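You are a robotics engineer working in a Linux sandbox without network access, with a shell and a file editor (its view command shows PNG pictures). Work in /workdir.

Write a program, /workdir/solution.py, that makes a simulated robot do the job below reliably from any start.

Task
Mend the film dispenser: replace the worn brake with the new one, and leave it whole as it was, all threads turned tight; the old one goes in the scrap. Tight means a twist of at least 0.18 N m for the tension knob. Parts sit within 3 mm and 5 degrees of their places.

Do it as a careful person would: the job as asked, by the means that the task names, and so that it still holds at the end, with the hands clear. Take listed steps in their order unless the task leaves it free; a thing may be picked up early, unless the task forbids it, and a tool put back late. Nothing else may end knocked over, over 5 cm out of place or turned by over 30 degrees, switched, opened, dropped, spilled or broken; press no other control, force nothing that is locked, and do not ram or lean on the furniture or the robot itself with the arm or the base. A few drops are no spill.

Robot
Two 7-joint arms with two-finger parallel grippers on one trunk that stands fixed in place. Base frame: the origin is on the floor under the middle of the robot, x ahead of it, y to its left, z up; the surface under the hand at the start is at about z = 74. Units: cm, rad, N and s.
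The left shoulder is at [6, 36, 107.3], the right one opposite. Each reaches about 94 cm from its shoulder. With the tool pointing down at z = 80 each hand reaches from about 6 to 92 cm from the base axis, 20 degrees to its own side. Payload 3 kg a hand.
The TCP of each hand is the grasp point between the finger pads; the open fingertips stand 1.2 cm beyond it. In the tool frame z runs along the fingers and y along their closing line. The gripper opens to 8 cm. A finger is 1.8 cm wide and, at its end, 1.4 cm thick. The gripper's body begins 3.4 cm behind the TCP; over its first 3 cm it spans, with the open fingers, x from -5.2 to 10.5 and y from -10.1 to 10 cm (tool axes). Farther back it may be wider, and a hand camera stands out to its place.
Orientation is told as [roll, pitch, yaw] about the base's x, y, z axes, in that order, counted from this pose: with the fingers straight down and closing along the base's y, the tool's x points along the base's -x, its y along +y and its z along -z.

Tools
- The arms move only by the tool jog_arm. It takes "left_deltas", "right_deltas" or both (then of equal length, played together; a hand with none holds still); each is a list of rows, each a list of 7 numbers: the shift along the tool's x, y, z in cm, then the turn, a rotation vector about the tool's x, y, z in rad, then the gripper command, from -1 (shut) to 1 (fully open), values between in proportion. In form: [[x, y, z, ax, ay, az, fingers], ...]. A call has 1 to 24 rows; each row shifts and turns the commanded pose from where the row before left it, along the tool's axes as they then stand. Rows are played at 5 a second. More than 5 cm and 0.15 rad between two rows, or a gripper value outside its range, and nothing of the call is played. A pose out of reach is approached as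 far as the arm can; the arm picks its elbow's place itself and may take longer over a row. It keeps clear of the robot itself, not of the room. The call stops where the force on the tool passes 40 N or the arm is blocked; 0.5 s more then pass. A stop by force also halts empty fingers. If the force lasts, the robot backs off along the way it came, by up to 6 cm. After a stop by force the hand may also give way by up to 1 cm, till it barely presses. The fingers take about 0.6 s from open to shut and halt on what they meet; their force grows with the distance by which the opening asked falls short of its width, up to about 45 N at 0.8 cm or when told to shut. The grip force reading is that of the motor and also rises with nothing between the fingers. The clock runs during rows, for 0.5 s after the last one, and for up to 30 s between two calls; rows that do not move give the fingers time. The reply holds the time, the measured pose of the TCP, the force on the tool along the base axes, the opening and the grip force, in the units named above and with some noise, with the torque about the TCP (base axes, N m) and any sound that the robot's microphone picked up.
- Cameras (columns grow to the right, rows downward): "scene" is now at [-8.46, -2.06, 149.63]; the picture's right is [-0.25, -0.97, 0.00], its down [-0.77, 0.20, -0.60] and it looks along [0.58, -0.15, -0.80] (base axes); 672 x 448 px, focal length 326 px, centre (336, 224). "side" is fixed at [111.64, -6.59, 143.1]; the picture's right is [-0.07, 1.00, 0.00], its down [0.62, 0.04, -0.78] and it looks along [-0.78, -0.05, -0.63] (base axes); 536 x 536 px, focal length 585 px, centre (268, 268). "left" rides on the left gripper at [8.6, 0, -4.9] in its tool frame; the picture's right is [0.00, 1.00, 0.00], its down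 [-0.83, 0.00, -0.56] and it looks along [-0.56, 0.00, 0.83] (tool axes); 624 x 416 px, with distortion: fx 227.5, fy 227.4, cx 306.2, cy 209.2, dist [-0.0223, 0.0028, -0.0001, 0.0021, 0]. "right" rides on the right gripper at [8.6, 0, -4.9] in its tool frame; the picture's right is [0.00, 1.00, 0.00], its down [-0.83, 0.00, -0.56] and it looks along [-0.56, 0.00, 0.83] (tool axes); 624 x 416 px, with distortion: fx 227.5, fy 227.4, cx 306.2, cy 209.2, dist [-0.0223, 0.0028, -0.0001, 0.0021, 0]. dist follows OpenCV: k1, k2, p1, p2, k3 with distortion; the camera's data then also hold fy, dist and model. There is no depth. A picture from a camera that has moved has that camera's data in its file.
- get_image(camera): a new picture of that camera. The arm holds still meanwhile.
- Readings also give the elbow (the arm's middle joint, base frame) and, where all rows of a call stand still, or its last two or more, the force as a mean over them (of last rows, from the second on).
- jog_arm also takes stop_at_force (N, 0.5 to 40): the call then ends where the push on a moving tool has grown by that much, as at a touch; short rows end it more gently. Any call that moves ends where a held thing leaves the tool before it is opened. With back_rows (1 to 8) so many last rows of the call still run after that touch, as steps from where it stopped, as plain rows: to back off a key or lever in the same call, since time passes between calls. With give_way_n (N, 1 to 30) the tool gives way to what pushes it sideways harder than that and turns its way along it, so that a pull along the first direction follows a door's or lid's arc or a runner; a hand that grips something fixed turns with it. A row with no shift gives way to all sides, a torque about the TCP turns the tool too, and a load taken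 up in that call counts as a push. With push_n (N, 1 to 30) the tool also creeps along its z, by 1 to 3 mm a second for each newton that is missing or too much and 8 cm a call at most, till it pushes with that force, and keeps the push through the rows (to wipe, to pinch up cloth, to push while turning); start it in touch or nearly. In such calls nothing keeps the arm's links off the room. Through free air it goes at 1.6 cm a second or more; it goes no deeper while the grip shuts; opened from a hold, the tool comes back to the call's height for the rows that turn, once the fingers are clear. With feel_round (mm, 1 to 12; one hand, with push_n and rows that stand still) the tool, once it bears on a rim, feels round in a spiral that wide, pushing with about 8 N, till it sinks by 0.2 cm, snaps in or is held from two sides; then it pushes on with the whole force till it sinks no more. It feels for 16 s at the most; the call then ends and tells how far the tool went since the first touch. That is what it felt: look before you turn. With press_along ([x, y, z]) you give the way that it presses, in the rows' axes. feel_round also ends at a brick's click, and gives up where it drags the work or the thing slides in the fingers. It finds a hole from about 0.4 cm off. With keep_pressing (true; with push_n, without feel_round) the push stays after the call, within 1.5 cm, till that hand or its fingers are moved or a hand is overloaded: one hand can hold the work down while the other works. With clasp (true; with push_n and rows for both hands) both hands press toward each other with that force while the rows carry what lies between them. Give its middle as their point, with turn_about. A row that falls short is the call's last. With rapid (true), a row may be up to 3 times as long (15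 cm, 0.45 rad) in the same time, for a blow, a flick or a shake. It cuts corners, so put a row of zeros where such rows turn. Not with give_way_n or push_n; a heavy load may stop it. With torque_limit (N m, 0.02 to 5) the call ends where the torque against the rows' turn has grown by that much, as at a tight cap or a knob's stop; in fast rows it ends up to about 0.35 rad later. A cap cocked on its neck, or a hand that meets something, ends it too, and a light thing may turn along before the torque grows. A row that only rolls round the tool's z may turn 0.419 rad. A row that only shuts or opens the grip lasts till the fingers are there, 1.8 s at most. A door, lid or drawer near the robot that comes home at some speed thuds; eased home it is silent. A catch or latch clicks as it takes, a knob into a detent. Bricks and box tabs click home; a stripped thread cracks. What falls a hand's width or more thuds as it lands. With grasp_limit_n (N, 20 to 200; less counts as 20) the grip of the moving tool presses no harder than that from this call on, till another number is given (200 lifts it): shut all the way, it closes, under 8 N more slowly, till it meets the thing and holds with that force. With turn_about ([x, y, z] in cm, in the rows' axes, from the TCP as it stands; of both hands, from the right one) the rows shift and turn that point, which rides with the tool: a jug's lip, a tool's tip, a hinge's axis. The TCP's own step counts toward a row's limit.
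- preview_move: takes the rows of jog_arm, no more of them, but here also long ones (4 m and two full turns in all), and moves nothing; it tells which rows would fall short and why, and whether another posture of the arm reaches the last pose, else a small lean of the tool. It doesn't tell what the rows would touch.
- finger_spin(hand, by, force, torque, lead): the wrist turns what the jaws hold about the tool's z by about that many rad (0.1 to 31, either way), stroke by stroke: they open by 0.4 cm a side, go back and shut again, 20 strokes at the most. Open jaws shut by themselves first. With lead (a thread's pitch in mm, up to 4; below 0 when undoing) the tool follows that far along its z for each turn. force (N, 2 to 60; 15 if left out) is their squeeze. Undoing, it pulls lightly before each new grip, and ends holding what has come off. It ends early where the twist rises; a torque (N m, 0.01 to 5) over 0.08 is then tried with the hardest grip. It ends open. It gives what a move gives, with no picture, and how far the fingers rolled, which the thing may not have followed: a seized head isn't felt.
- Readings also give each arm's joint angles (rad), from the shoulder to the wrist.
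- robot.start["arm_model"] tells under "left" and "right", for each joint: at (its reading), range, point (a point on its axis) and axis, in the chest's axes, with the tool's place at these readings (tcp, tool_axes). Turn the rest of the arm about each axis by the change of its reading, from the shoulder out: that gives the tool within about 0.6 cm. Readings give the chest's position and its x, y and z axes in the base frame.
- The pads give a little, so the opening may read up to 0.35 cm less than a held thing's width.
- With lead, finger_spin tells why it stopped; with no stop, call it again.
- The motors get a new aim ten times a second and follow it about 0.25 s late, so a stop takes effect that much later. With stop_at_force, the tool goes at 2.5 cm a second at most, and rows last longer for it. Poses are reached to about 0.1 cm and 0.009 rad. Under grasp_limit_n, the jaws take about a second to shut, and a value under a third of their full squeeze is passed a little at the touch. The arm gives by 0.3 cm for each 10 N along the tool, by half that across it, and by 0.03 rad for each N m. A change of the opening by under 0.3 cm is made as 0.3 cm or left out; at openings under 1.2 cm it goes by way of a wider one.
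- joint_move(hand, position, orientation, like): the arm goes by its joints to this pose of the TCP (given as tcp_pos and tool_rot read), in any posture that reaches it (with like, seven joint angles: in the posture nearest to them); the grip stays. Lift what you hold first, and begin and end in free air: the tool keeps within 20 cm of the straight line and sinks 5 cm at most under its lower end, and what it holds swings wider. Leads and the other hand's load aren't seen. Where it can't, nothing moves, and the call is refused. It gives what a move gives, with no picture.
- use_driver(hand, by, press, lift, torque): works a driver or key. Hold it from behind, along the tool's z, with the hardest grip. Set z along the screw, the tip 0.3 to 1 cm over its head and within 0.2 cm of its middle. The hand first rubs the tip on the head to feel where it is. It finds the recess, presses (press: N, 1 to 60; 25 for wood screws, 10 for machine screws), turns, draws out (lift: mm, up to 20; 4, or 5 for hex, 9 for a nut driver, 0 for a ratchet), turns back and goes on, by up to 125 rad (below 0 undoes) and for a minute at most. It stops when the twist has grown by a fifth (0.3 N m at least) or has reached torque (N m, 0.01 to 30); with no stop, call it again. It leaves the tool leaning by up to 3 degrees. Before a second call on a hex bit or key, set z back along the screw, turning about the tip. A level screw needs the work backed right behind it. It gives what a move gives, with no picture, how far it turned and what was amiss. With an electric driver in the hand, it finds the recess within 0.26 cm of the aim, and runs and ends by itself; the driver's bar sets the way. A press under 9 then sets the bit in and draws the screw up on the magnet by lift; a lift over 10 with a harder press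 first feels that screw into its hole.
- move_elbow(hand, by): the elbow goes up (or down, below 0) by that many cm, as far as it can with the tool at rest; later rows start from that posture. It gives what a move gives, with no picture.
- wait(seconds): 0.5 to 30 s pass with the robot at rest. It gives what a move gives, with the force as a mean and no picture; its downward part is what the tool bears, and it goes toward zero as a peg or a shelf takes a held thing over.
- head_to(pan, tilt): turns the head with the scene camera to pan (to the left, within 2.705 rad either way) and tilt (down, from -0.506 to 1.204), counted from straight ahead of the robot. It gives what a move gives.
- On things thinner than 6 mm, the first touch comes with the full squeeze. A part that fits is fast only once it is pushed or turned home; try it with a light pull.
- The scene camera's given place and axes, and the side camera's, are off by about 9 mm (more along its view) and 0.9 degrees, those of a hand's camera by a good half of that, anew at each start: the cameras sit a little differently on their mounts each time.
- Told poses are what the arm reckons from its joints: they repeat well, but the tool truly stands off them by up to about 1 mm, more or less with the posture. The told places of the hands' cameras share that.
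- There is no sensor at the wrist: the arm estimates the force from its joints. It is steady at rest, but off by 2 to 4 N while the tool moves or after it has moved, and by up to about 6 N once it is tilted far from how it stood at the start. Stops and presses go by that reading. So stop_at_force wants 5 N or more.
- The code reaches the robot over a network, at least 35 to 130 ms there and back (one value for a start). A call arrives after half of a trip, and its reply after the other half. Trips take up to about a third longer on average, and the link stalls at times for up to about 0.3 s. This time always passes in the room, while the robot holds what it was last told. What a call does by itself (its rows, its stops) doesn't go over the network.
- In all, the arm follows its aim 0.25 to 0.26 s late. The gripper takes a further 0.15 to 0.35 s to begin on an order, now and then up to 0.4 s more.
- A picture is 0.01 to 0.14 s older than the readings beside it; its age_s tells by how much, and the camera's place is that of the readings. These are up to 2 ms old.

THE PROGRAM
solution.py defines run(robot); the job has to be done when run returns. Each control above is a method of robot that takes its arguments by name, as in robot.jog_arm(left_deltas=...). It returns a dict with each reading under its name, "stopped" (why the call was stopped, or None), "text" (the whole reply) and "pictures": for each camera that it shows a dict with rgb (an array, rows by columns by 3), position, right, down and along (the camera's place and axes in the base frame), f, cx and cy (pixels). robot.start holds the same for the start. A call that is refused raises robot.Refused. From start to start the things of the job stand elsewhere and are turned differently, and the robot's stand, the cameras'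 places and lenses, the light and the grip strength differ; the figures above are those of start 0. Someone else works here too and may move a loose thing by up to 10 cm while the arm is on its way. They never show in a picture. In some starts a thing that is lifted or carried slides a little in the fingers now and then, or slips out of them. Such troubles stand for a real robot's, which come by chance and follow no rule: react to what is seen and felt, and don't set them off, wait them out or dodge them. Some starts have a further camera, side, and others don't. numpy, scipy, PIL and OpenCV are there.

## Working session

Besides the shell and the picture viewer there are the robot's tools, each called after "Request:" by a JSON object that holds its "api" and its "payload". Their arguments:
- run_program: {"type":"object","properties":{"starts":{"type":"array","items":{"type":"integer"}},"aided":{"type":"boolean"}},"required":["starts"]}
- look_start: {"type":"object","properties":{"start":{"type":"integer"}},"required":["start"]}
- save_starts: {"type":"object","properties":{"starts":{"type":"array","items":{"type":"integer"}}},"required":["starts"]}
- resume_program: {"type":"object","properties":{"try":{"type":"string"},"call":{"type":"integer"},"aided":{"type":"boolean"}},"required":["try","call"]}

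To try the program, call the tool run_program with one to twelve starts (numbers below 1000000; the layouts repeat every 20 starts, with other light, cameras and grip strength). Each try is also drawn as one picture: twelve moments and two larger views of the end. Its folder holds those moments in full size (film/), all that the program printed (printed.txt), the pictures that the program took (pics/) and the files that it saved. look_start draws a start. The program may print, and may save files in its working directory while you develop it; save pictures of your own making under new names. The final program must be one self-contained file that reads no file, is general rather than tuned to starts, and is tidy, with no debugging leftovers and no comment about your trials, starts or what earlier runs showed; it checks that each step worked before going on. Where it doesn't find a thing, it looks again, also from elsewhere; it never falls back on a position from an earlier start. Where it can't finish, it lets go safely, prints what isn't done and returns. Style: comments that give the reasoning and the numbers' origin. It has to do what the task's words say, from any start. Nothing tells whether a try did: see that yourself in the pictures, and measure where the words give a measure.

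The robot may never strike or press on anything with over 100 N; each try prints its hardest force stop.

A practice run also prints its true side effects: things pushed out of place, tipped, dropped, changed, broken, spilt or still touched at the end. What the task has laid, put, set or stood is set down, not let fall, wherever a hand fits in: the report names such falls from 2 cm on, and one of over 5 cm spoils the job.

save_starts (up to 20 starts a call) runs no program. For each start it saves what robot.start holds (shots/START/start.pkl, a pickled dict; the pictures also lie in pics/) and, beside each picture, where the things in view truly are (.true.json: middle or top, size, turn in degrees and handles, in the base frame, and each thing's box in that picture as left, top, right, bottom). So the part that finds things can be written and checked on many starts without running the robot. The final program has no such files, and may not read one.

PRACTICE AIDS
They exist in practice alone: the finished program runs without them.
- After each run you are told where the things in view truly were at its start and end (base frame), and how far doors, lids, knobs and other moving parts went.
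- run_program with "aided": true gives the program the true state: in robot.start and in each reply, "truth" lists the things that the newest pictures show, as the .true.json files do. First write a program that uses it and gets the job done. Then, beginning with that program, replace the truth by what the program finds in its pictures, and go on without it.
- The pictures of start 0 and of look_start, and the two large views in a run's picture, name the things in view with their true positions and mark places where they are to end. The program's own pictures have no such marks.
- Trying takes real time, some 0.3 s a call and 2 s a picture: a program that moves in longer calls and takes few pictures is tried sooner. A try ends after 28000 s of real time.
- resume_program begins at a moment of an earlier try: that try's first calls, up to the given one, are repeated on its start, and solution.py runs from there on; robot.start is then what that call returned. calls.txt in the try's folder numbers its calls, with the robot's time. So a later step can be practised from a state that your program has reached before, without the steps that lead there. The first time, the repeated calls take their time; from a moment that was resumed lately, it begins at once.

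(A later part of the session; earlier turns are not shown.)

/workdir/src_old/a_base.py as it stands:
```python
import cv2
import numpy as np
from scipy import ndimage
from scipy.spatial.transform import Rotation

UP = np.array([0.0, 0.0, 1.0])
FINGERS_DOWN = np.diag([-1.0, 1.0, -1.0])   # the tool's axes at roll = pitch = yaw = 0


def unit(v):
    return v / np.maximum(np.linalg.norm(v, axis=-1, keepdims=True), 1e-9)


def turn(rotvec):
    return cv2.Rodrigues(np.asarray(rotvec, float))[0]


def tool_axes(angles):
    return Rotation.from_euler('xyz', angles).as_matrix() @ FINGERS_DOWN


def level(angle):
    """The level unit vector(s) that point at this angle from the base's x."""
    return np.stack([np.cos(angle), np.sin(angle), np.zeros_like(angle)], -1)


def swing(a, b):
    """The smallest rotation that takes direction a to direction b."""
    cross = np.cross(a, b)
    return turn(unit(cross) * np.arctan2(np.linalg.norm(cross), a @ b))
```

```bash
cd /workdir; sed -n '/^> take film roll  2/,/^> take tension knob  2/p' runs/019_start10/log.txt | cut -c1-190; echo; sed -n '/^> park tension knob/,/^> recover tension knob  138/p' runs/019_start12/log.txt | cut -c1-250 | head -50
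```

```text
> take film roll  219.3
  132 jog_ 222.2 70.14 -40.31 102.63 | -0.01 0.00 1.85 F 1 2 1 Tz -0.15 w 7.99 0 
  133 jog_ 223.4 70.24 -40.22 89.77 | -0.01 0.00 1.85 F 2 1 -0 Tz -0.06 w 7.99 0 
= travel cost 0.00 (min 0.00) pitch -0.00 twist 1.92
  134 pic 18 approach
= measure_loose True 0.51/0 0.51/0 ERR film roll -0.01 -0.13 0.10 tilt 0.0/0
  135 jog_ 224.3 70.17 -40.24 88.60 | 0.00 -0.00 1.85 F 1 1 1 Tz -0.19 w 7.99 0 
  136 jog_ 227.5 70.16 -40.22 83.56 | 0.00 -0.00 1.85 F 2 1 2 Tz -0.06 w 7.99 0 
  137 jog_ 229.3 70.16 -40.23 83.56 | 0.00 -0.00 1.85 F 2 1 2 Tz -0.06 w 5.75 43 
  138 jog_ 231.7 70.09 -40.27 86.52 | 0.00 -0.00 1.85 F 1 0 -1 Tz -0.18 w 5.13 42 rel -0.7 -0.1 7.5 t0
> seat film roll 231.7
  140 jog_ 235.6 53.16 -15.29 100.83 | 0.00 0.00 1.80 F 2 -0 -1 Tz -0.14 w 5.13 42 rel 27.6 -10.8 21.8 t0
= travel cost 0.00 (min 0.00) pitch -0.00 twist 1.40
  141 pic 19 seat
= measure_held True foot 0.56 -0.03 9.81 axis -0.07 0.00 -1.00 ERR film roll -16.79 24.10 17.01 tilt 3.9/0
= measure_stand True 0.97/0 0.96/0 ERR stand -0.08 -0.21 0.05 tilt 0.0/0
  142 jog_ 236.6 53.23 -15.50 100.41 | 0.00 -0.07 1.81 F 1 0 1 Tz 0.04 w 5.13 42 rel 28.8 -10.5 19.4 t0
  143 jog_ 240.6 53.28 -15.46 92.61 | 0.00 -0.07 1.81 F -0 1 3 Tz 0.07 w 5.13 42 rel 28.3 -10.5 11.6 t0 STOP-F
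  144 jog_ 241.6 53.27 -15.46 92.61 | 0.00 -0.07 1.81 F 0 1 2 Tz -0.08 w 5.13 42 rel 28.3 -10.5 11.6 t0 STOP-F
  145 jog_ 246.2 53.25 -15.50 100.71 | 0.00 -0.07 1.81 F 1 0 -2 Tz -0.28 w 5.13 42 rel 28.9 -10.5 19.7 t0
  147 jog_ 247.3 53.25 -15.53 101.22 | 0.00 -0.07 1.80 F 1 1 -3 Tz -0.27 w 5.13 42 rel 28.8 -10.8 20.2 t0
= travel cost 0.00 (min 0.00) pitch -0.07 twist 1.40
  148 pic 20 seat
= measure_held True foot -0.14 -0.02 9.91 axis -0.03 0.00 -1.00 ERR film roll -16.90 24.67 17.34 tilt 2.5/0
= measure_stand True 0.96/0 0.96/0 ERR stand -0.07 -0.22 0.05 tilt 0.0/0
  149 jog_ 248.3 53.31 -15.84 100.47 | -0.00 -0.03 1.81 F 0 1 1 Tz -0.14 w 5.13 42 rel 27.6 -10.4 20.8 t0
  150 jog_ 253.6 53.42 -15.83 88.55 | -0.00 -0.02 1.81 F 1 -3 3 Tz -0.23 w 5.13 42 rel 27.2 -10.4 9.0 t0
  151 jog_ 256.0 53.41 -15.82 86.48 | -0.00 -0.03 1.81 F 1 0 1 Tz -0.1 w 5.13 42 rel 27.3 -10.4 6.8 t0
  152 jog_ 257.2 53.41 -15.82 86.48 | -0.00 -0.03 1.81 F 1 1 2 Tz -0.1 w 7.65 0 
  153 jog_ 258.5 53.35 -15.84 94.49 | -0.00 -0.03 1.81 F 0 1 0 Tz -0.31 w 7.65 0 
> take tension knob  258.5

> park tension knob 112.7
  69 jog_ 118.6 60.79 4.20 102.52 | 0.00 0.00 0.33 F 0 0 1 Tz 0.0 w 1.95 0 rel 1.2 -3.7 26.0 t134 heard: thud stopped in row 22 (right hand): the held thing left the tool; the commanded pose is now the measured one
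!! travel Dropped('the part slipped out of the fingers')
> back_off  tension knob 118.6
  70 wait 123.2 60.79 4.19 102.53 | 0.00 0.00 0.33 F 0 0 1 Tz -0.01 w 0.0 21 
  71 jog_ 124.6 60.79 4.18 102.54 | 0.00 0.00 0.33 F 0 0 1 Tz 0.0 w 6.04 0 
  72 jog_ 127.2 60.80 4.17 105.56 | 0.00 0.00 0.33 F -0 1 2 Tz -0.05 w 6.04 0 
> recover tension knob  127.2
  73 prev right hand would fall short: row 5, 6, 7, 8, 9, 10, 11 (row 5: joint 7 at its end (1 is at the shoulder); short by 0.9 c
  74 prev right hand would fall short: row 5, 6, 7, 8, 9, 10, 11 (row 5: joint 7 at its end (1 is at the shoulder); short by 0.1 c
  75 prev right hand would fall short: row 5, 6, 7, 8, 9, 10 (row 5: joint 7 at its end (1 is at the shoulder); short by 1.7 cm an
  76 prev right hand would fall short: row 5, 6, 7, 8, 9, 10 (row 5: joint 7 at its end (1 is at the shoulder); short by 0.1 cm an
  77 prev right hand would fall short: row 5, 6, 7, 8, 9, 10 (row 5: joint 7 at its end (1 is at the shoulder); short by 0.4 cm an
  78 prev right hand would fall short: row 5, 6, 7, 8, 9, 10 (row 5: joint 7 at its end (1 is at the shoulder); short by 0.1 cm an
  79 prev right hand would fall short: row 5, 6, 7, 8, 9, 10, 11, 12 (row 5: joint 7 at its end (1 is at the shoulder); short by 0
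  80 prev right hand would fall short: row 5, 6, 7, 8, 9, 10, 11, 12, 13 (row 5: joint 7 at its end (1 is at the shoulder); short 
  81 prev right hand would fall short: row 5, 6, 7, 8, 9, 10 (row 5: joint 7 at its end (1 is at the shoulder); short by 0.4 cm an
  82 prev right hand would fall short: row 5, 6, 7, 8, 9, 10 (row 5: joint 7 at its end (1 is at the shoulder); short by 0.1 cm an
  83 prev right hand would fall short: row 5, 6, 7, 8, 9, 10, 11, 12 (row 5: joint 7 at its end (1 is at the shoulder); short by 0
  84 prev right hand would fall short: row 5, 6, 7, 8, 9, 10, 11, 12, 13 (row 5: joint 7 at its end (1 is at the shoulder); short 
  85 prev right hand would fall short: row 5, 6, 7, 8, 9, 10 (row 5: joint 7 at its end (1 is at the shoulder); short by 0.7 cm an
  86 prev right hand would fall short: row 5, 6, 7, 8, 9, 10, 11 (row 5: joint 7 at its end (1 is at the shoulder); short by 0.1 c
  87 prev right hand would fall short: row 5, 6, 7, 8, 9, 10, 11, 12 (row 5: joint 7 at its end (1 is at the shoulder); short by 1
  88 prev right hand would fall short: row 5, 6, 7, 8, 9, 10, 11, 12, 13 (row 5: joint 7 at its end (1 is at the shoulder); short 
  89 prev right hand would fall short: row 5, 6, 7, 8, 9, 10 (row 5: joint 7 at its end (1 is at the shoulder); short by 0.7 cm an
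  90 prev right hand would fall short: row 5, 6, 7, 8, 9, 10, 11 (row 5: joint 7 at its end (1 is at the shoulder); short by 0.1 c
  91 prev right hand would fall short: row 5, 6, 7, 8, 9, 10, 11, 12 (row 5: joint 7 at its end (1 is at the shoulder); short by 0
  92 prev right hand would fall short: row 5, 6, 7, 8, 9, 10, 11, 12 (row 5: joint 7 at its end (1 is at the shoulder); short by 0
  93 prev right hand would fall short: row 5, 6, 7, 8, 9, 10, 11 (row 5: joint 7 at its end (1 is at the shoulder); short by 0.8 c
  94 prev right hand would fall short: row 5, 6, 7, 8, 9, 10 (row 5: joint 7 at its end (1 is at the shoulder); short by 0.1 cm an
  95 prev right hand would fall short: row 5, 6, 7, 8, 9, 10 (row 5: joint 7 at its end (1 is at the shoulder); short by 0.5 cm an
  96 prev right hand would fall short: row 5, 6, 7, 8, 9, 10 (row 5: joint 7 at its end (1 is at the shoulder); short by 0.1 cm an
!! travel Trouble('the arm finds no way to a place')
> back_off   127.2
  97 wait 135.0 60.80 4.17 105.54 | 0.00 0.00 0.33 F -0 1 1 Tz -0.05 w 6.04 0 
  98 jog_ 136.2 60.81 4.16 105.54 | 0.00 0.00 0.33 F -0 1 2 Tz -0.06 w 8.0 0 
  99 jog_ 138.6 60.81 4.18 108.53 | 0.00 0.00 0.33 F 2 -1 1 Tz -0.08 w 8.0 0 
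> recover tension knob  138.6
```

View /workdir/runs/019_start12/film.png

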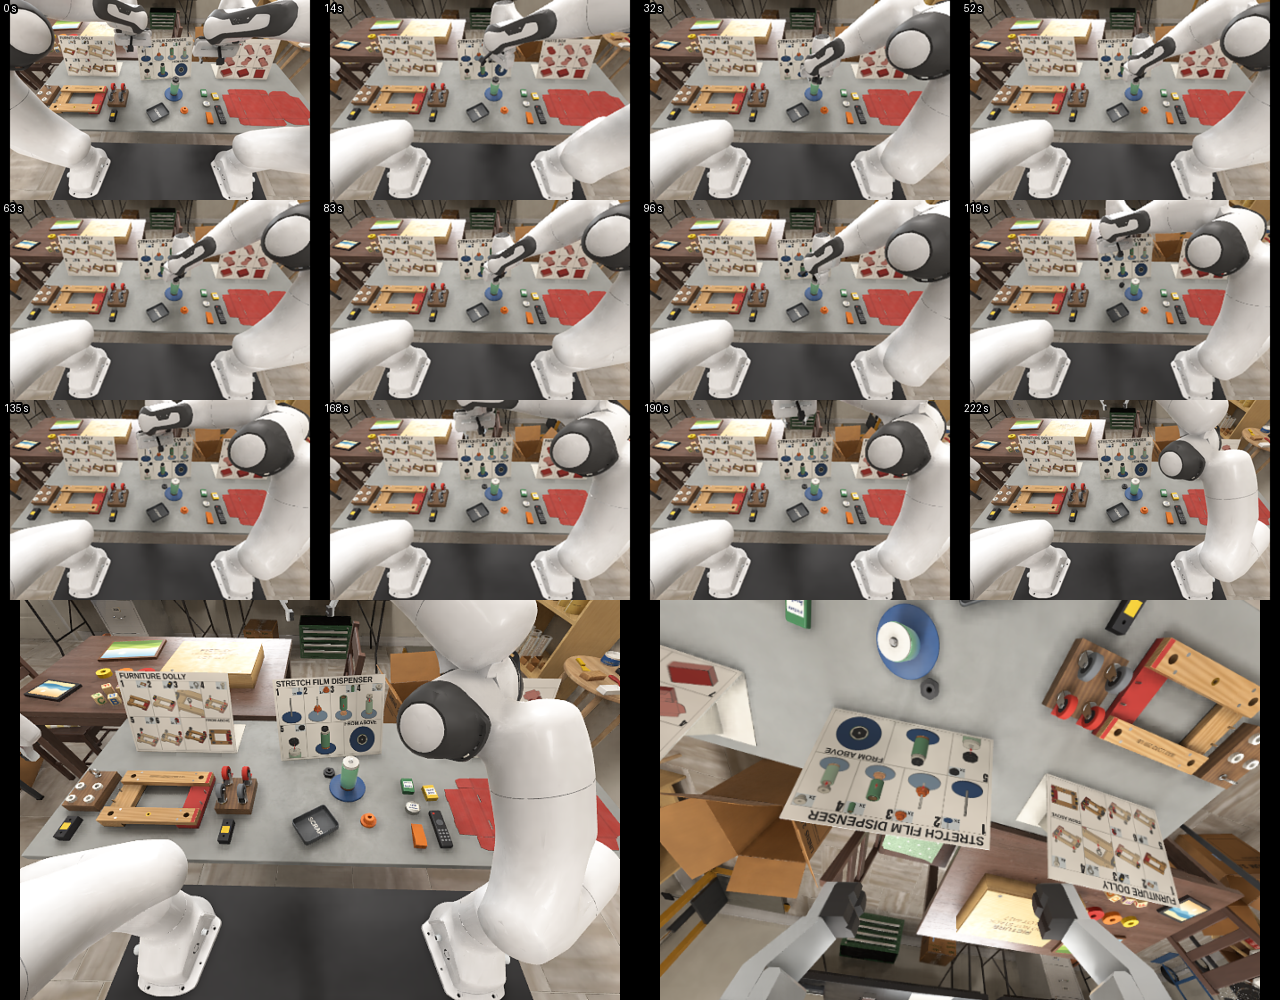

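```bash
cd /workdir; wc -l src/*.py; cat src/a_base.py src/b_parts.py
```

```text
   60 src/a_base.py
  156 src/b_parts.py
  229 src/c_view.py
   93 src/d_map.py
  127 src/e_hand.py
  136 src/f_plan.py
  709 src/g_job.py
   92 src/z_dev.py
 1602 total
"""Mend the film dispenser: swap its worn brake for the new one.

The dispenser is a round stand with a threaded rod. On the rod sit, from below, the brake, the
film roll with the top hub in it, and the tension knob. The right hand unscrews the knob, stands
knob and roll on the table, sets the worn brake in the scrap tray, and builds the stack up again
on the new brake.

Parts are found by fitting their known outlines to the pictures of the hand's camera. The job
runs as a loop that always does the step which the state of things calls for, so a part that was
moved, has slid or has fallen only adds steps: it is looked for, stood up and taken again.

Units are cm, rad and N; places are in the base frame unless a name or comment says otherwise.
"""
import cv2
import numpy as np
from scipy import ndimage
from scipy.spatial.transform import Rotation

TABLE = 74.0                                # height of the table's top, as given
UP = np.array([0.0, 0.0, 1.0])
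FINGERS_DOWN = np.diag([-1.0, 1.0, -1.0])   # the tool's axes at roll = pitch = yaw = 0


class Trouble(Exception):
    """A step did not work."""


class Dropped(Trouble):
    """The part has left the fingers."""


def unit(v):
    return v / np.maximum(np.linalg.norm(v, axis=-1, keepdims=True), 1e-9)


def apart(a, b):
    """The distance between places, seen from above."""
    return np.linalg.norm((a - b)[..., :2], axis=-1)


def level(angle):
    """The level unit vector(s) that point at this angle from the base's x."""
    return np.stack([np.cos(angle), np.sin(angle), np.zeros_like(angle)], -1)


def circle(count):
    return level(np.arange(count) * 2 * np.pi / count)


def grid(steps):
    """Level shifts: all pairs of these steps along x and y."""
    return np.stack(np.meshgrid(steps, steps, [0], indexing='ij'), -1).reshape(-1, 3)


def turn(rotvec):
    return cv2.Rodrigues(np.asarray(rotvec, float))[0]


def tool_axes(angles):
    return Rotation.from_euler('xyz', angles).as_matrix() @ FINGERS_DOWN


# ---------------------------------------------------------------- the parts

class Kind:
    """A kind of part, as a pile of cylinders (radius, foot, top) with its underside at 0.

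    lying is the angle of its axis from upright when it lies on its side, lobes the share by
    which a six-lobed rim strays from its circle, blur how well its outline is defined (cm).
    """

    def __init__(self, name, colour, cylinders, lying=np.pi / 2, lobes=0.0, blur=0.1):
        self.name, self.colour, self.lying, self.lobes, self.blur = name, colour, lying, lobes, blur
        self.cylinders = np.array(cylinders, float)
        self.radius = self.cylinders[:, 0].max()
        self.height = self.cylinders[:, 2].max()

    def width_at(self, height):
        """What the fingers close on at this height; their tips reach 1.2 cm beyond the TCP."""
        radius, foot, top = self.cylinders.T
        return 2 * radius[(foot < height + 1.2) & (top > height - 1.2)].max()


# The sizes are those of this make of dispenser. A brake is a flange with a chamfered boss on it
# (under the new one's flange is a dark pad, 3 mm thick), the hub the same the other way up. On
# its side either rests on both rims, which slants its axis by about 27 degrees.
DISC = Kind('stand', 'blue', [(6.82, 0.2, 0.85)])
ROD = Kind('rod', None, [(0.5, 0.85, 15.3)])
WORN = Kind('worn brake', 'brown', [(2.7, 0, 1.2), (1.8, 1.2, 2.9), (1.55, 2.9, 3.2)], lying=2.04)
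NEW = Kind('new brake', 'orange', [(2.7, 0.3, 1.2), (1.8, 1.2, 2.9), (1.55, 2.9, 3.2)], lying=2.04)
ROLL = Kind('film roll', 'green', [(2.9, 0, 10)])
HUB = Kind('top hub', 'white', [(1.8, 0, 2), (2.7, 2, 3.2)], lying=1.1)
KNOB = Kind('tension knob', 'black', [(1.5, 0, 0.8), (2.19, 0.8, 2.4)], lobes=0.045)
TRAY = Kind('scrap tray', 'grey', [(7.5, 0, 2.8)], blur=0.35)
FINGER = Kind('finger', None, [(1.25, -1.0, 1.3), (1.6, -3.5, -1.0)])

SEAT = {DISC: 0, ROD: 0, WORN: 1.6, NEW: 1.6, ROLL: 2.8, HUB: 10.8, KNOB: 14.0}   # over the table
THREAD = 0.9        # the knob stands this much over its seat where its thread begins
LEAD = 0.15         # the rod's thread is M10 x 1.5
TRAY_FLOOR = 0.4


class Body:
    """A part with a pose: the middle of its underside, and its axes (z is its own axis)."""

    def __init__(self, kind, foot, axes=np.eye(3)):
        self.kind, self.foot, self.axes = kind, np.array(foot, float), axes

    @property
    def axis(self):
        return self.axes[:, 2]

    @property
    def middle(self):
        return self.at(self.kind.height / 2)

    @property
    def lowest(self):
        radius, foot, top = self.kind.cylinders.T
        rims = np.minimum(foot * self.axis[2], top * self.axis[2]) - radius * np.hypot(*self.axis[:2])
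        return self.foot[2] + min(rims.min(), 0)

    def at(self, height):
        return self.foot + height * self.axis

    def moved(self, shift, rotation=np.eye(3), pivot=0.0):
        return type(self)(self.kind, pivot + rotation @ (self.foot - pivot) + shift, rotation @ self.axes)

    def seen_from(self, pos, axes):
        """The same body in the frame of a tool with this place and these axes."""
        return self.moved(-pos).moved(0, axes.T)

    def reversed(self):
        return self.moved(0, turn(np.pi * self.axes[:, 0]), self.middle)

    def resting_on(self, spot):
        return self.moved(spot - [*self.middle[:2], self.lowest])

    def gap_to(self, points):
        """How far the points lie outside the footprint."""
        spine = self.at(np.linspace(0, self.kind.height, 5)[:, None])
        return apart(points[..., None, :], spine).min(-1) - self.kind.radius

    def depth(self, eye, rays):
        """How far each unit ray from the eye goes till it meets this body (inf: never)."""
        radius, foot, top = self.kind.cylinders.T
        o, d = (eye - self.foot) @ self.axes, rays @ self.axes
        a = (d[:, :2] ** 2).sum(1)[:, None] + 1e-12
        b = (d[:, :2] @ o[:2])[:, None]
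        root = b * b - a * (o[:2] @ o[:2] - radius ** 2)
        half = np.sqrt(np.maximum(root, 0))
        caps = (np.array([foot, top])[:, None] - o[2]) / (d[:, 2:] + 1e-12)
        near = np.maximum((-b - half) / a, caps.min(0))
        far = np.minimum((-b + half) / a, caps.max(0))
        return np.where((root > 0) & (near < far) & (near > 0), near, np.inf).min(1)

    def contour(self, eye):
        """Points on the rims and on the flanks' outlines: on the plain cylinders, on the lobed
        shape, and 1 mm within the body; and the outline's direction at each."""
        o = (eye - self.foot) @ self.axes
        rim = np.linspace(0, 2 * np.pi, 60, endpoint=False)
        rows = []
        for r, foot, top in self.kind.cylinders:
            rows += [np.c_[rim, np.tile([r, z, inward], (60, 1))] for z, inward in ((foot, 1), (top, -1))]
            if np.hypot(*o[:2]) > r and not self.kind.lobes:
                for side in (-1, 1):
                    angle = np.arctan2(o[1], o[0]) + side * np.arccos(r / np.hypot(*o[:2]))
                    rows += [[[angle, r, z, 0]] for z in np.arange(foot + 0.2, top - 0.1, 0.3)]
        angle, r, z, inward = np.vstack(rows).T[:, :, None]
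        out = level(angle[:, 0])
        plain = out * r + z * UP
        lobed = plain + out * r * self.kind.lobes * np.cos(6 * angle) * (r == self.kind.radius)
        inner = plain + 0.1 * (inward * UP - out)
        tangent = np.where(inward != 0, np.cross(UP, out), UP)
        return (*(p @ self.axes.T + self.foot for p in (plain, lobed, inner)), tangent @ self.axes.T)


class Tray(Body):
    """The scrap tray: an open box with a 3 mm rim and rounded corners, which the outline skips."""
    HALF = np.array([4.8, 6.3])

    def gap_to(self, points):
        return (abs((points - self.foot) @ self.axes[:, :2]) - self.HALF).max(-1)

    def depth(self, eye, rays):
        o, d = (eye - self.foot) @ self.axes, rays @ self.axes
        walls = (np.array([[*-self.HALF, 0], [*self.HALF, self.kind.height]])[:, None] - o) / (d + 1e-12)
        near, far = walls.min(0).max(1), walls.max(0).min(1)
        return np.where((near < far) & (near > 0), near, np.inf)

    def contour(self, eye):
        out = np.repeat(circle(4), 24, 0)
        tangent = np.cross(UP, out)
        along, top = np.tile(np.linspace(-0.8, 0.8, 12), 8)[:, None], np.arange(96)[:, None] // 12 % 2
        plain = (out + along * tangent) * [*self.HALF, 0] + top * self.kind.height * UP
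        inner = plain - 0.1 * out + (0.1 - 0.2 * top) * UP
        return (*(p @ self.axes.T + self.foot for p in (plain, plain, inner)), tangent @ self.axes.T)


def stack(foot, kinds):
    """The stand at this place with these parts in their seats."""
    return [Body(kind, foot + SEAT[kind] * UP) for kind in (DISC, ROD, *kinds)]


def hub_in(roll):
    return Body(HUB, roll.at(SEAT[HUB] - SEAT[ROLL]), roll.axes)


def ways_to_rest(kind, spot):
    """A part on this spot: upright, upside down, and on its side in twelve directions."""
    headings = np.arange(12) * np.pi / 6
    if kind is TRAY:
        return [Tray(TRAY, spot, turn(UP * heading / 2)) for heading in headings]
    upright = Body(kind, spot)
    lying = [upright.moved(0, turn(UP * heading) @ turn([0, kind.lying, 0])) for heading in headings]
    return [body.resting_on(spot) for body in (upright, upright.reversed(), *lying)]
```

```bash
cd /workdir; cat src/c_view.py src/d_map.py
```

```text
# ---------------------------------------------------------------- pictures

# The parts' colours as log(red / green) and log(blue / green), against the picture's median:
# such ratios stay the same under any brightness or colour cast.
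CHROMA = {'blue': (-0.26, 0.32), 'green': (-0.36, -0.17), 'orange': (0.58, -0.58), 'brown': (0.3, -0.17)}
# Colourless parts are told by how much darker than the table they are at least, in log brightness.
DARKER = {'black': 0.4, 'grey': 0.35, 'white': -0.2}
# The mix of log red, green and blue that falls on the way out of a part of each colour.
TINT = {'blue': (-1, 0, 1), 'orange': (1, 0, -1), 'brown': (1, 0, -1), 'green': (-0.7, 1, -0.3),
        'white': (1, 0, 0), 'black': (-0.3, -0.3, -0.4), 'grey': (-0.3, -0.3, -0.4)}


class View:
    """A picture with its camera. mount is how far the camera sits off its told place: a shift
    and a rotation vector in its own axes."""

    def __init__(self, picture, mount=np.zeros(6), fingers=()):
        self.rgb = cv2.GaussianBlur(np.float32(picture['rgb']), (0, 0), 0.7)
        self.told_axes = np.column_stack([picture[k] for k in ('right', 'down', 'along')])
        self.told_eye = np.array(picture['position'], float)
        self.focal = np.array([picture['f'], picture.get('fy', picture['f'])])
        self.centre = np.array([picture['cx'], picture['cy']])
        self.dist = np.array(picture.get('dist', np.zeros(5)), float)
        self.fingers = list(fingers)
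        logs = np.log(self.rgb + 8)     # the 8 keeps the grain of dark pixels out of the ratios
        self.light = logs.mean(2)
        self.chroma = logs[..., ::2] - logs[..., 1:2]
        self.chroma -= np.median(self.chroma[::4, ::4].reshape(-1, 2), 0)
        self.likeness = {}
        self.remount(mount)

    def remount(self, mount):
        self.mount = mount
        self.eye = self.told_eye + self.told_axes @ mount[:3]
        self.axes = self.told_axes @ turn(mount[3:])

    def scale(self, point):
        """Pixels for each cm at this point."""
        return self.focal[0] / np.linalg.norm(point - self.eye)

    def project(self, points):
        """The pixels of points, by OpenCV's lens model; those behind the camera land far outside."""
        local = (points - self.eye) @ self.axes
        x, y = np.moveaxis(np.clip(local[..., :2] / np.maximum(local[..., 2:], 1e-3), -3, 3), -1, 0)
        k1, k2, p1, p2, k3 = self.dist
        rr = np.minimum(x * x + y * y, 4)
        gain = 1 + rr * (k1 + rr * (k2 + rr * k3))
        bent = np.stack([x * gain + 2 * p1 * x * y + p2 * (rr + 2 * x * x),
                         y * gain + p1 * (rr + 2 * y * y) + 2 * p2 * x * y], -1)
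        return np.where(local[..., 2:] > 0.5, bent * self.focal + self.centre, -1e3)

    def inside(self, pixels, margin=2):
        return ((pixels > margin) & (pixels < np.array(self.rgb.shape[1::-1]) - 1 - margin)).all(-1)

    @staticmethod
    def sample(image, pixels):
        flat = np.float32(pixels.reshape(-1, 2))
        rows = np.resize(flat, (len(flat) // 1000 + 1, 1000, 2))    # remap limits its side lengths
        values = cv2.remap(image, rows, None, cv2.INTER_LINEAR).reshape(-1, *image.shape[2:])
        return values[:len(flat)].reshape(pixels.shape[:-1] + image.shape[2:])

    def first_hit(self, points, bodies):
        """Which of the bodies shows in the direction of each point (-1: none), and how far off."""
        rays = unit(points - self.eye)
        depths = np.array([b.depth(self.eye, rays) for b in [*bodies, *self.fingers]])
        return np.where(np.isfinite(depths.min(0)), depths.argmin(0), -1), depths.min(0)

    def outline(self, index, bodies):
        """The visible outline of one of the bodies: its points, with their outward normals in the
        picture and in space. A point is on it if the body shows just within it and not beyond."""
        plain, points, inner, tangent = bodies[index].contour(self.eye)
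        out = unit(np.cross(tangent, plain - self.eye))
        out *= np.sign(((plain - inner) * out).sum(1))[:, None]
        within = self.first_hit(plain - 0.02 * out, bodies)[0]
        beyond, depth = self.first_hit(plain + 0.04 * out, bodies)
        pixels = self.project(points)
        keep = ((within == index) & (beyond != index) & self.inside(pixels, 8)
                & (depth > np.linalg.norm(plain - self.eye, axis=1) - 0.3))
        normal = unit(self.project(points + 0.02 * tangent) - pixels)[:, ::-1] * [1, -1]
        normal *= np.sign(((self.project(points + 0.02 * out) - pixels) * normal).sum(1))[:, None]
        return points[keep], normal[keep], out[keep]

    def like(self, colour):
        """Two maps: one that steps up by about 1 into this colour, one that rules other colours out."""
        if colour not in self.likeness:
            if colour in CHROMA:
                # Half the colour's strength is enough; its hue may be off by some 25 degrees.
                c = np.array(CHROMA[colour])
                along, across = self.chroma @ c / (c @ c), self.chroma @ (c[::-1] * [1, -1]) / (c @ c)
                like = np.clip(4 * along - 1, 0, 1) * np.clip(3 - 5 * abs(across) / np.maximum(along, 0.1), 0, 1)
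                maps = like, np.ones_like(like)
            else:
                tinted = np.linalg.norm(self.chroma, axis=2)
                maps = -self.light / DARKER[colour], np.clip(3.5 - tinted / 0.06, 0, 1)
            self.likeness[colour] = np.float32(np.dstack(maps))
        return self.likeness[colour]

    def contrast(self, body, others=(), shifts=np.zeros((1, 3))):
        """For each shift of the body: its colour just inside its outline, less that just outside."""
        points, _, out = self.outline(0, [body, *others])
        if len(points) < 20:
            return np.zeros(len(shifts))
        gap = max(0.45, 2.5 / self.scale(body.foot))    # wider than the blur and the search's steps
        inner, outer = (self.project(points + side * gap * out + shifts[:, None]) for side in (-1, 1))
        like = self.like(body.kind.colour)
        within, beyond = self.sample(like, inner), self.sample(like, outer)
        return (np.clip(within - beyond, -1, 1)[..., 0] * within[..., 1] * self.inside(outer)).mean(1)

    def edges(self, points, normals, colour, reach):
        """Along each normal, the nearest clear step out of this colour: its pixel and its weight."""
        steps = np.arange(-reach - 1, reach + 1.1, 0.5)
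        pixels = self.project(points)
        lines = pixels[:, None] + steps[:, None] * normals[:, None]
        sideways = normals[:, None, ::-1] * [1, -1]
        rgb = sum(self.sample(self.rgb, lines + k * sideways) for k in (-1, 0, 1)) / 3
        # Grain grows with the root of the brightness; in these units it stays under about 0.4.
        slope = np.linalg.norm(rgb[:, 2:] - rgb[:, :-2], axis=2) / np.sqrt(rgb[:, 1:-1].mean(2) + 10)
        tint = np.log(rgb + 8) @ TINT[colour]
        slope *= tint[:, 2:] < tint[:, :-2]
        peak = (slope[:, 1:-1] >= slope[:, :-2]) & (slope[:, 1:-1] >= slope[:, 2:])
        score = peak * np.sqrt(slope[:, 1:-1]) * np.exp(-0.5 * (steps[2:-2] / reach) ** 2)
        k, i = score.argmax(1), np.arange(len(points))
        a, b, c = slope[i, k], slope[i, k + 1], slope[i, k + 2]
        offset = steps[k + 2] + 0.25 * np.clip((a - c) / np.minimum(a - 2 * b + c, -1e-6), -1, 1)
        return pixels + offset[:, None] * normals, np.clip(b - 0.4, 0, 1) * peak[i, k]


def fit(views, bodies, shift, tilt=(0, 0, 0), axes=np.eye(3), mount=np.zeros(6), others=(), reaches=(3, 2, 2)):
    """Move the bodies, as one, till their outlines lie on the edges in the views.

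    shift and tilt (along and about axes) and mount tell how far off each number may be; 0 holds it
    fixed. Each round looks for edges within its reach (pixels) and takes robust Gauss-Newton steps.
    Returns the moved bodies, and the share of their outline that has met an edge.
    """
    spread = np.r_[shift, tilt, mount].astype(float)
    free = np.flatnonzero(spread)
    pivot, mounted = bodies[0].middle, views[0].mount

    def apply(x):
        for view in views:
            view.remount(mounted + x[6:])
        return axes @ x[:3], turn(axes @ x[3:6])

    def misses(x):
        move, rotation = apply(x)
        return np.concatenate([((view.project(points @ rotation.T + pivot + move) - seen) * normals).sum(1)
                               for view, points, normals, seen, _ in matches])

    x = np.zeros(12)
    for reach in reaches:
        move, rotation = apply(x)
        placed = [b.moved(move, rotation, pivot) for b in bodies]
        matches = []
        for view in views:
            for index, body in enumerate(placed):
                points, normals, _ = view.outline(index, [*placed, *others])
                if body.kind.colour and len(points):
                    matches.append((view, (points - pivot - move) @ rotation, normals,
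                                    *view.edges(points, normals, body.kind.colour, reach)))
        if not matches:
            apply(0 * x)
            return bodies, 0.0
        clear = np.concatenate([m[4] for m in matches])
        slopes = np.column_stack([misses(x + 1e-3 * spread * np.eye(12)[i]) for i in free])
        slopes = (slopes - misses(x)[:, None]) / 1e-3
        for _ in range(4):
            miss = misses(x)
            weight = clear / (1 + (miss / (0.3 * reach)) ** 2) / 2
            x[free] -= spread[free] * np.linalg.solve(slopes.T @ (slopes * weight[:, None]) + np.eye(len(free)),
                                                      slopes.T @ (weight * miss) + x[free] / spread[free])
    met = np.exp(-2 * (misses(x) / reaches[-1]) ** 2) * (clear > 0)
    return [b.moved(*apply(x), pivot) for b in bodies], float(met.mean())


def spun(views, knob, others=()):
    """The knob turned about its own axis so that its six lobes lie as in the views."""
    turned = [Body(KNOB, knob.foot, knob.axes @ turn(UP * a)) for a in np.radians(range(0, 60, 6))]
    return max(turned, key=lambda b: fit(views, [b], [0.1] * 3, others=others, reaches=(3, 2))[1])


def slide_of_knob(view, knob):
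    """How far a held knob has slid along its axis. Its dark outline is lost against the dark
    fingers, but its bore (radius 0.5) always shows as a darker spot."""
    slides = np.arange(-1.5, 1.5, 0.05)
    tops = knob.at(KNOB.height + slides[:, None, None])
    bore, rim = (view.sample(view.light, view.project(tops + r * circle(12) @ knob.axes.T)).mean(1) for r in (0.35, 0.7))
    return slides[np.argmax(rim - bore)]


def refine(views, body, shift, tilt, others):
    """Fit a part that is known to within 6 mm. Its score (0 to 1) is how much of its outline
    meets an edge, times how well its colour stands out."""
    kind = body.kind
    reaches = np.maximum(np.maximum([0.6, 0.4, 0.2, 0.1], kind.blur) * views[0].scale(body.foot), 2).round()
    (body,), quality = fit(views, [body], shift, tilt, others=others, reaches=reaches)
    if kind is KNOB:
        (body,), quality = fit(views, [spun(views, body, others)], shift, tilt, others=others, reaches=reaches[2:])
    return body, quality * np.mean([view.contrast(body, others)[0] for view in views])


def search(view, poses, radius, others=(), count=3):
    """The places within radius where a part, in one of these poses, stands out best.

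    An outline keeps its shape over a few cm, so it is worked out once for each tile of 6 cm and
    tried there in steps of 5 mm. Tiles that are all of one colour are skipped.
    """
    kind, fine = poses[0].kind, grid(np.arange(-2.75, 3, 0.5))
    found = []
    for tile in grid(6.0 * np.arange(-round(radius / 6), round(radius / 6) + 1)):
        around = view.project(poses[0].middle + tile + fine * (1 + kind.radius / 3))
        if np.linalg.norm(tile) < radius + 3 and view.sample(view.like(kind.colour), around)[:, 0].std() > 0.1:
            for pose in poses:
                scores = view.contrast(pose.moved(tile), others, fine)
                found.append((pose.moved(tile + fine[scores.argmax()]), scores.max()))
    best = []
    for body, score in sorted(found, key=lambda f: -f[1]):
        if score > 0.25 and len(best) < count and all(apart(body.middle, b.middle) > 3 for b, _ in best):
            best.append((body, score))
    return best


def locate(view, poses, radius, others=(), slack=0.05):
    """The best fitting part at the first of these poses or near any of them, with its score. One
    view tells no height, so that is held to within slack. Only what isn't round from above may turn."""
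    turning = 0.1 * (poses[0].kind is TRAY or abs(poses[0].axis[2]) < 0.9)
    guesses = [poses[0]] + [body for body, _ in search(view, poses, radius, others)]
    return max((refine([view], body, (1, 1, slack), (0, 0, turning), others) for body in guesses), key=lambda r: r[1])


# ---------------------------------------------------------------- everything else on the table

LINK = 5.3      # the radius of the wrist's and the forearm's links


class Ground:
    """How high unknown things may stand round the dispenser, in cells of 1 cm.

    It begins as full, up to 30 cm, and each picture carves away what it shows to be free.
    """
    LEVELS = np.array([0, 1, 2, 3, 4, 5, 6, 8, 10, 12, 15, 18, 22, 26, 30], float)
    SPAN = 55

    def __init__(self, middle):
        side = 2 * self.SPAN + 1
        self.middle = middle
        self.cells = middle + grid(np.arange(side) - self.SPAN).reshape(side, side, 3)
        self.height = np.full((side, side), self.LEVELS[-1])
        self.votes = np.zeros((side, side))     # how often a cell was seen bare

    def bare_pixels(self, view, bodies):
        """The pixels that show the table's top: smooth, of the grey that surrounds the stand (give
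        or take a soft shadow), and joined to those surroundings."""
        ring = self.middle + np.vstack([radius * circle(60) for radius in (9, 12, 15)])
        ring = view.project(ring[view.first_hit(ring, bodies)[0] < 0])
        ring = ring[view.inside(ring)]
        chroma, light = cv2.GaussianBlur(view.chroma, (0, 0), 1.5), cv2.GaussianBlur(view.light, (0, 0), 0.8)
        if len(ring) < 30:
            return np.zeros(light.shape, np.uint8)
        grey, bright = np.median(view.sample(chroma, ring), 0), np.median(view.sample(light, ring))
        plain = ((np.linalg.norm(chroma - grey, axis=2) < 0.04) & (np.hypot(*np.gradient(light)) < 0.035)
                 & (light > bright - 0.45) & (light < bright + 0.35))
        plain = cv2.morphologyEx(np.uint8(plain), cv2.MORPH_OPEN, np.ones((3, 3)))
        for body in [*bodies, *view.fingers]:
            corners = view.project(body.contour(view.eye)[0])
            if (corners > -999).all():
                cv2.fillConvexPoly(plain, cv2.convexHull(np.int32(corners)), 0)
        labels = cv2.connectedComponents(plain, connectivity=4)[1]
        hits = np.bincount(labels[tuple(np.int32(ring[:, ::-1].T))], minlength=labels.max() + 1)
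        hits[0] = 0
        return cv2.morphologyEx(np.uint8(hits[labels] >= 4), cv2.MORPH_CLOSE, np.ones((3, 3)))

    def carve(self, view, bodies):
        """A ray that reaches the bare table has met nothing on its way."""
        bare = np.float32(self.bare_pixels(view, bodies))
        free = view.sample(bare, view.project(self.cells + self.LEVELS[:, None, None, None] * UP)) > 0.9
        self.height = np.minimum(self.height, np.where(free, self.LEVELS[:, None, None], np.inf).min(0))
        self.votes += free[0]

    def clear(self, body):
        """Forget what stood where this body is: from now on it is known by itself."""
        self.height[body.gap_to(self.cells) < 2] = 0

    def index(self, points):
        cell = np.clip(np.rint(points - self.middle)[..., :2] + self.SPAN, 0, 2 * self.SPAN)
        return tuple(np.moveaxis(cell.astype(int), -1, 0))

    def is_bare(self, point):
        return self.height[self.index(point)] == 0

    def room(self, bodies):
        """How far each cell is from the nearest thing or the table's edge."""
        gaps = [body.gap_to(self.cells) for body in bodies]
        return np.min([ndimage.distance_transform_edt(self.height == 0), *gaps], 0)

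    def obstacles(self, bodies):
        """The likely height of each cell with these bodies on the table, widened by a cell.

        The slanting rays leave a roof over every flat thing, which rises by about 1.3 cm for each
        cm inward; it is taken off, down to 3 cm. On the robot's side of the table is only air.
        """
        inward = ndimage.distance_transform_edt(self.height > 0)
        height = np.maximum(self.height - 1.3 * inward, np.minimum(self.height, 3))
        table = np.zeros(height.shape, np.uint8)
        cv2.fillConvexPoly(table, cv2.convexHull(np.int32(np.argwhere(self.votes >= 2)[:, ::-1])), 1)
        height[(table == 0) & (self.cells[..., 0] < self.middle[0])] = 0
        for body in bodies:
            tall = (body.contour(self.middle)[0] - self.middle)[:, 2].max()
            height = np.maximum(height, tall * (body.gap_to(self.cells) < 0.7))
        return ndimage.maximum_filter(height, footprint=ndimage.generate_binary_structure(2, 1))

    def clash(self, bodies, shapes):
        """For each shape of the arm: how deep it lies in the table or in obstacles (plus 5 mm),
        summed over its points. A ball stands for a wide surface, and counts threefold."""
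        height = self.obstacles(bodies)
        height += 0.5 * (height > 0)
        off = apart(grid(np.arange(-5, 6)), 0).reshape(11, 11)
        rolled = ndimage.grey_dilation(height, footprint=off < LINK, structure=np.sqrt(abs(LINK ** 2 - off ** 2)))
        cells, ball = self.index(shapes[..., :3]), shapes[..., 3] > 0
        depth = np.where(ball, rolled[cells], height[cells]) + self.middle[2] - shapes[..., 2]
        return (np.clip(depth, 0, 4) * (1 + 2 * ball)).sum(-1)
```

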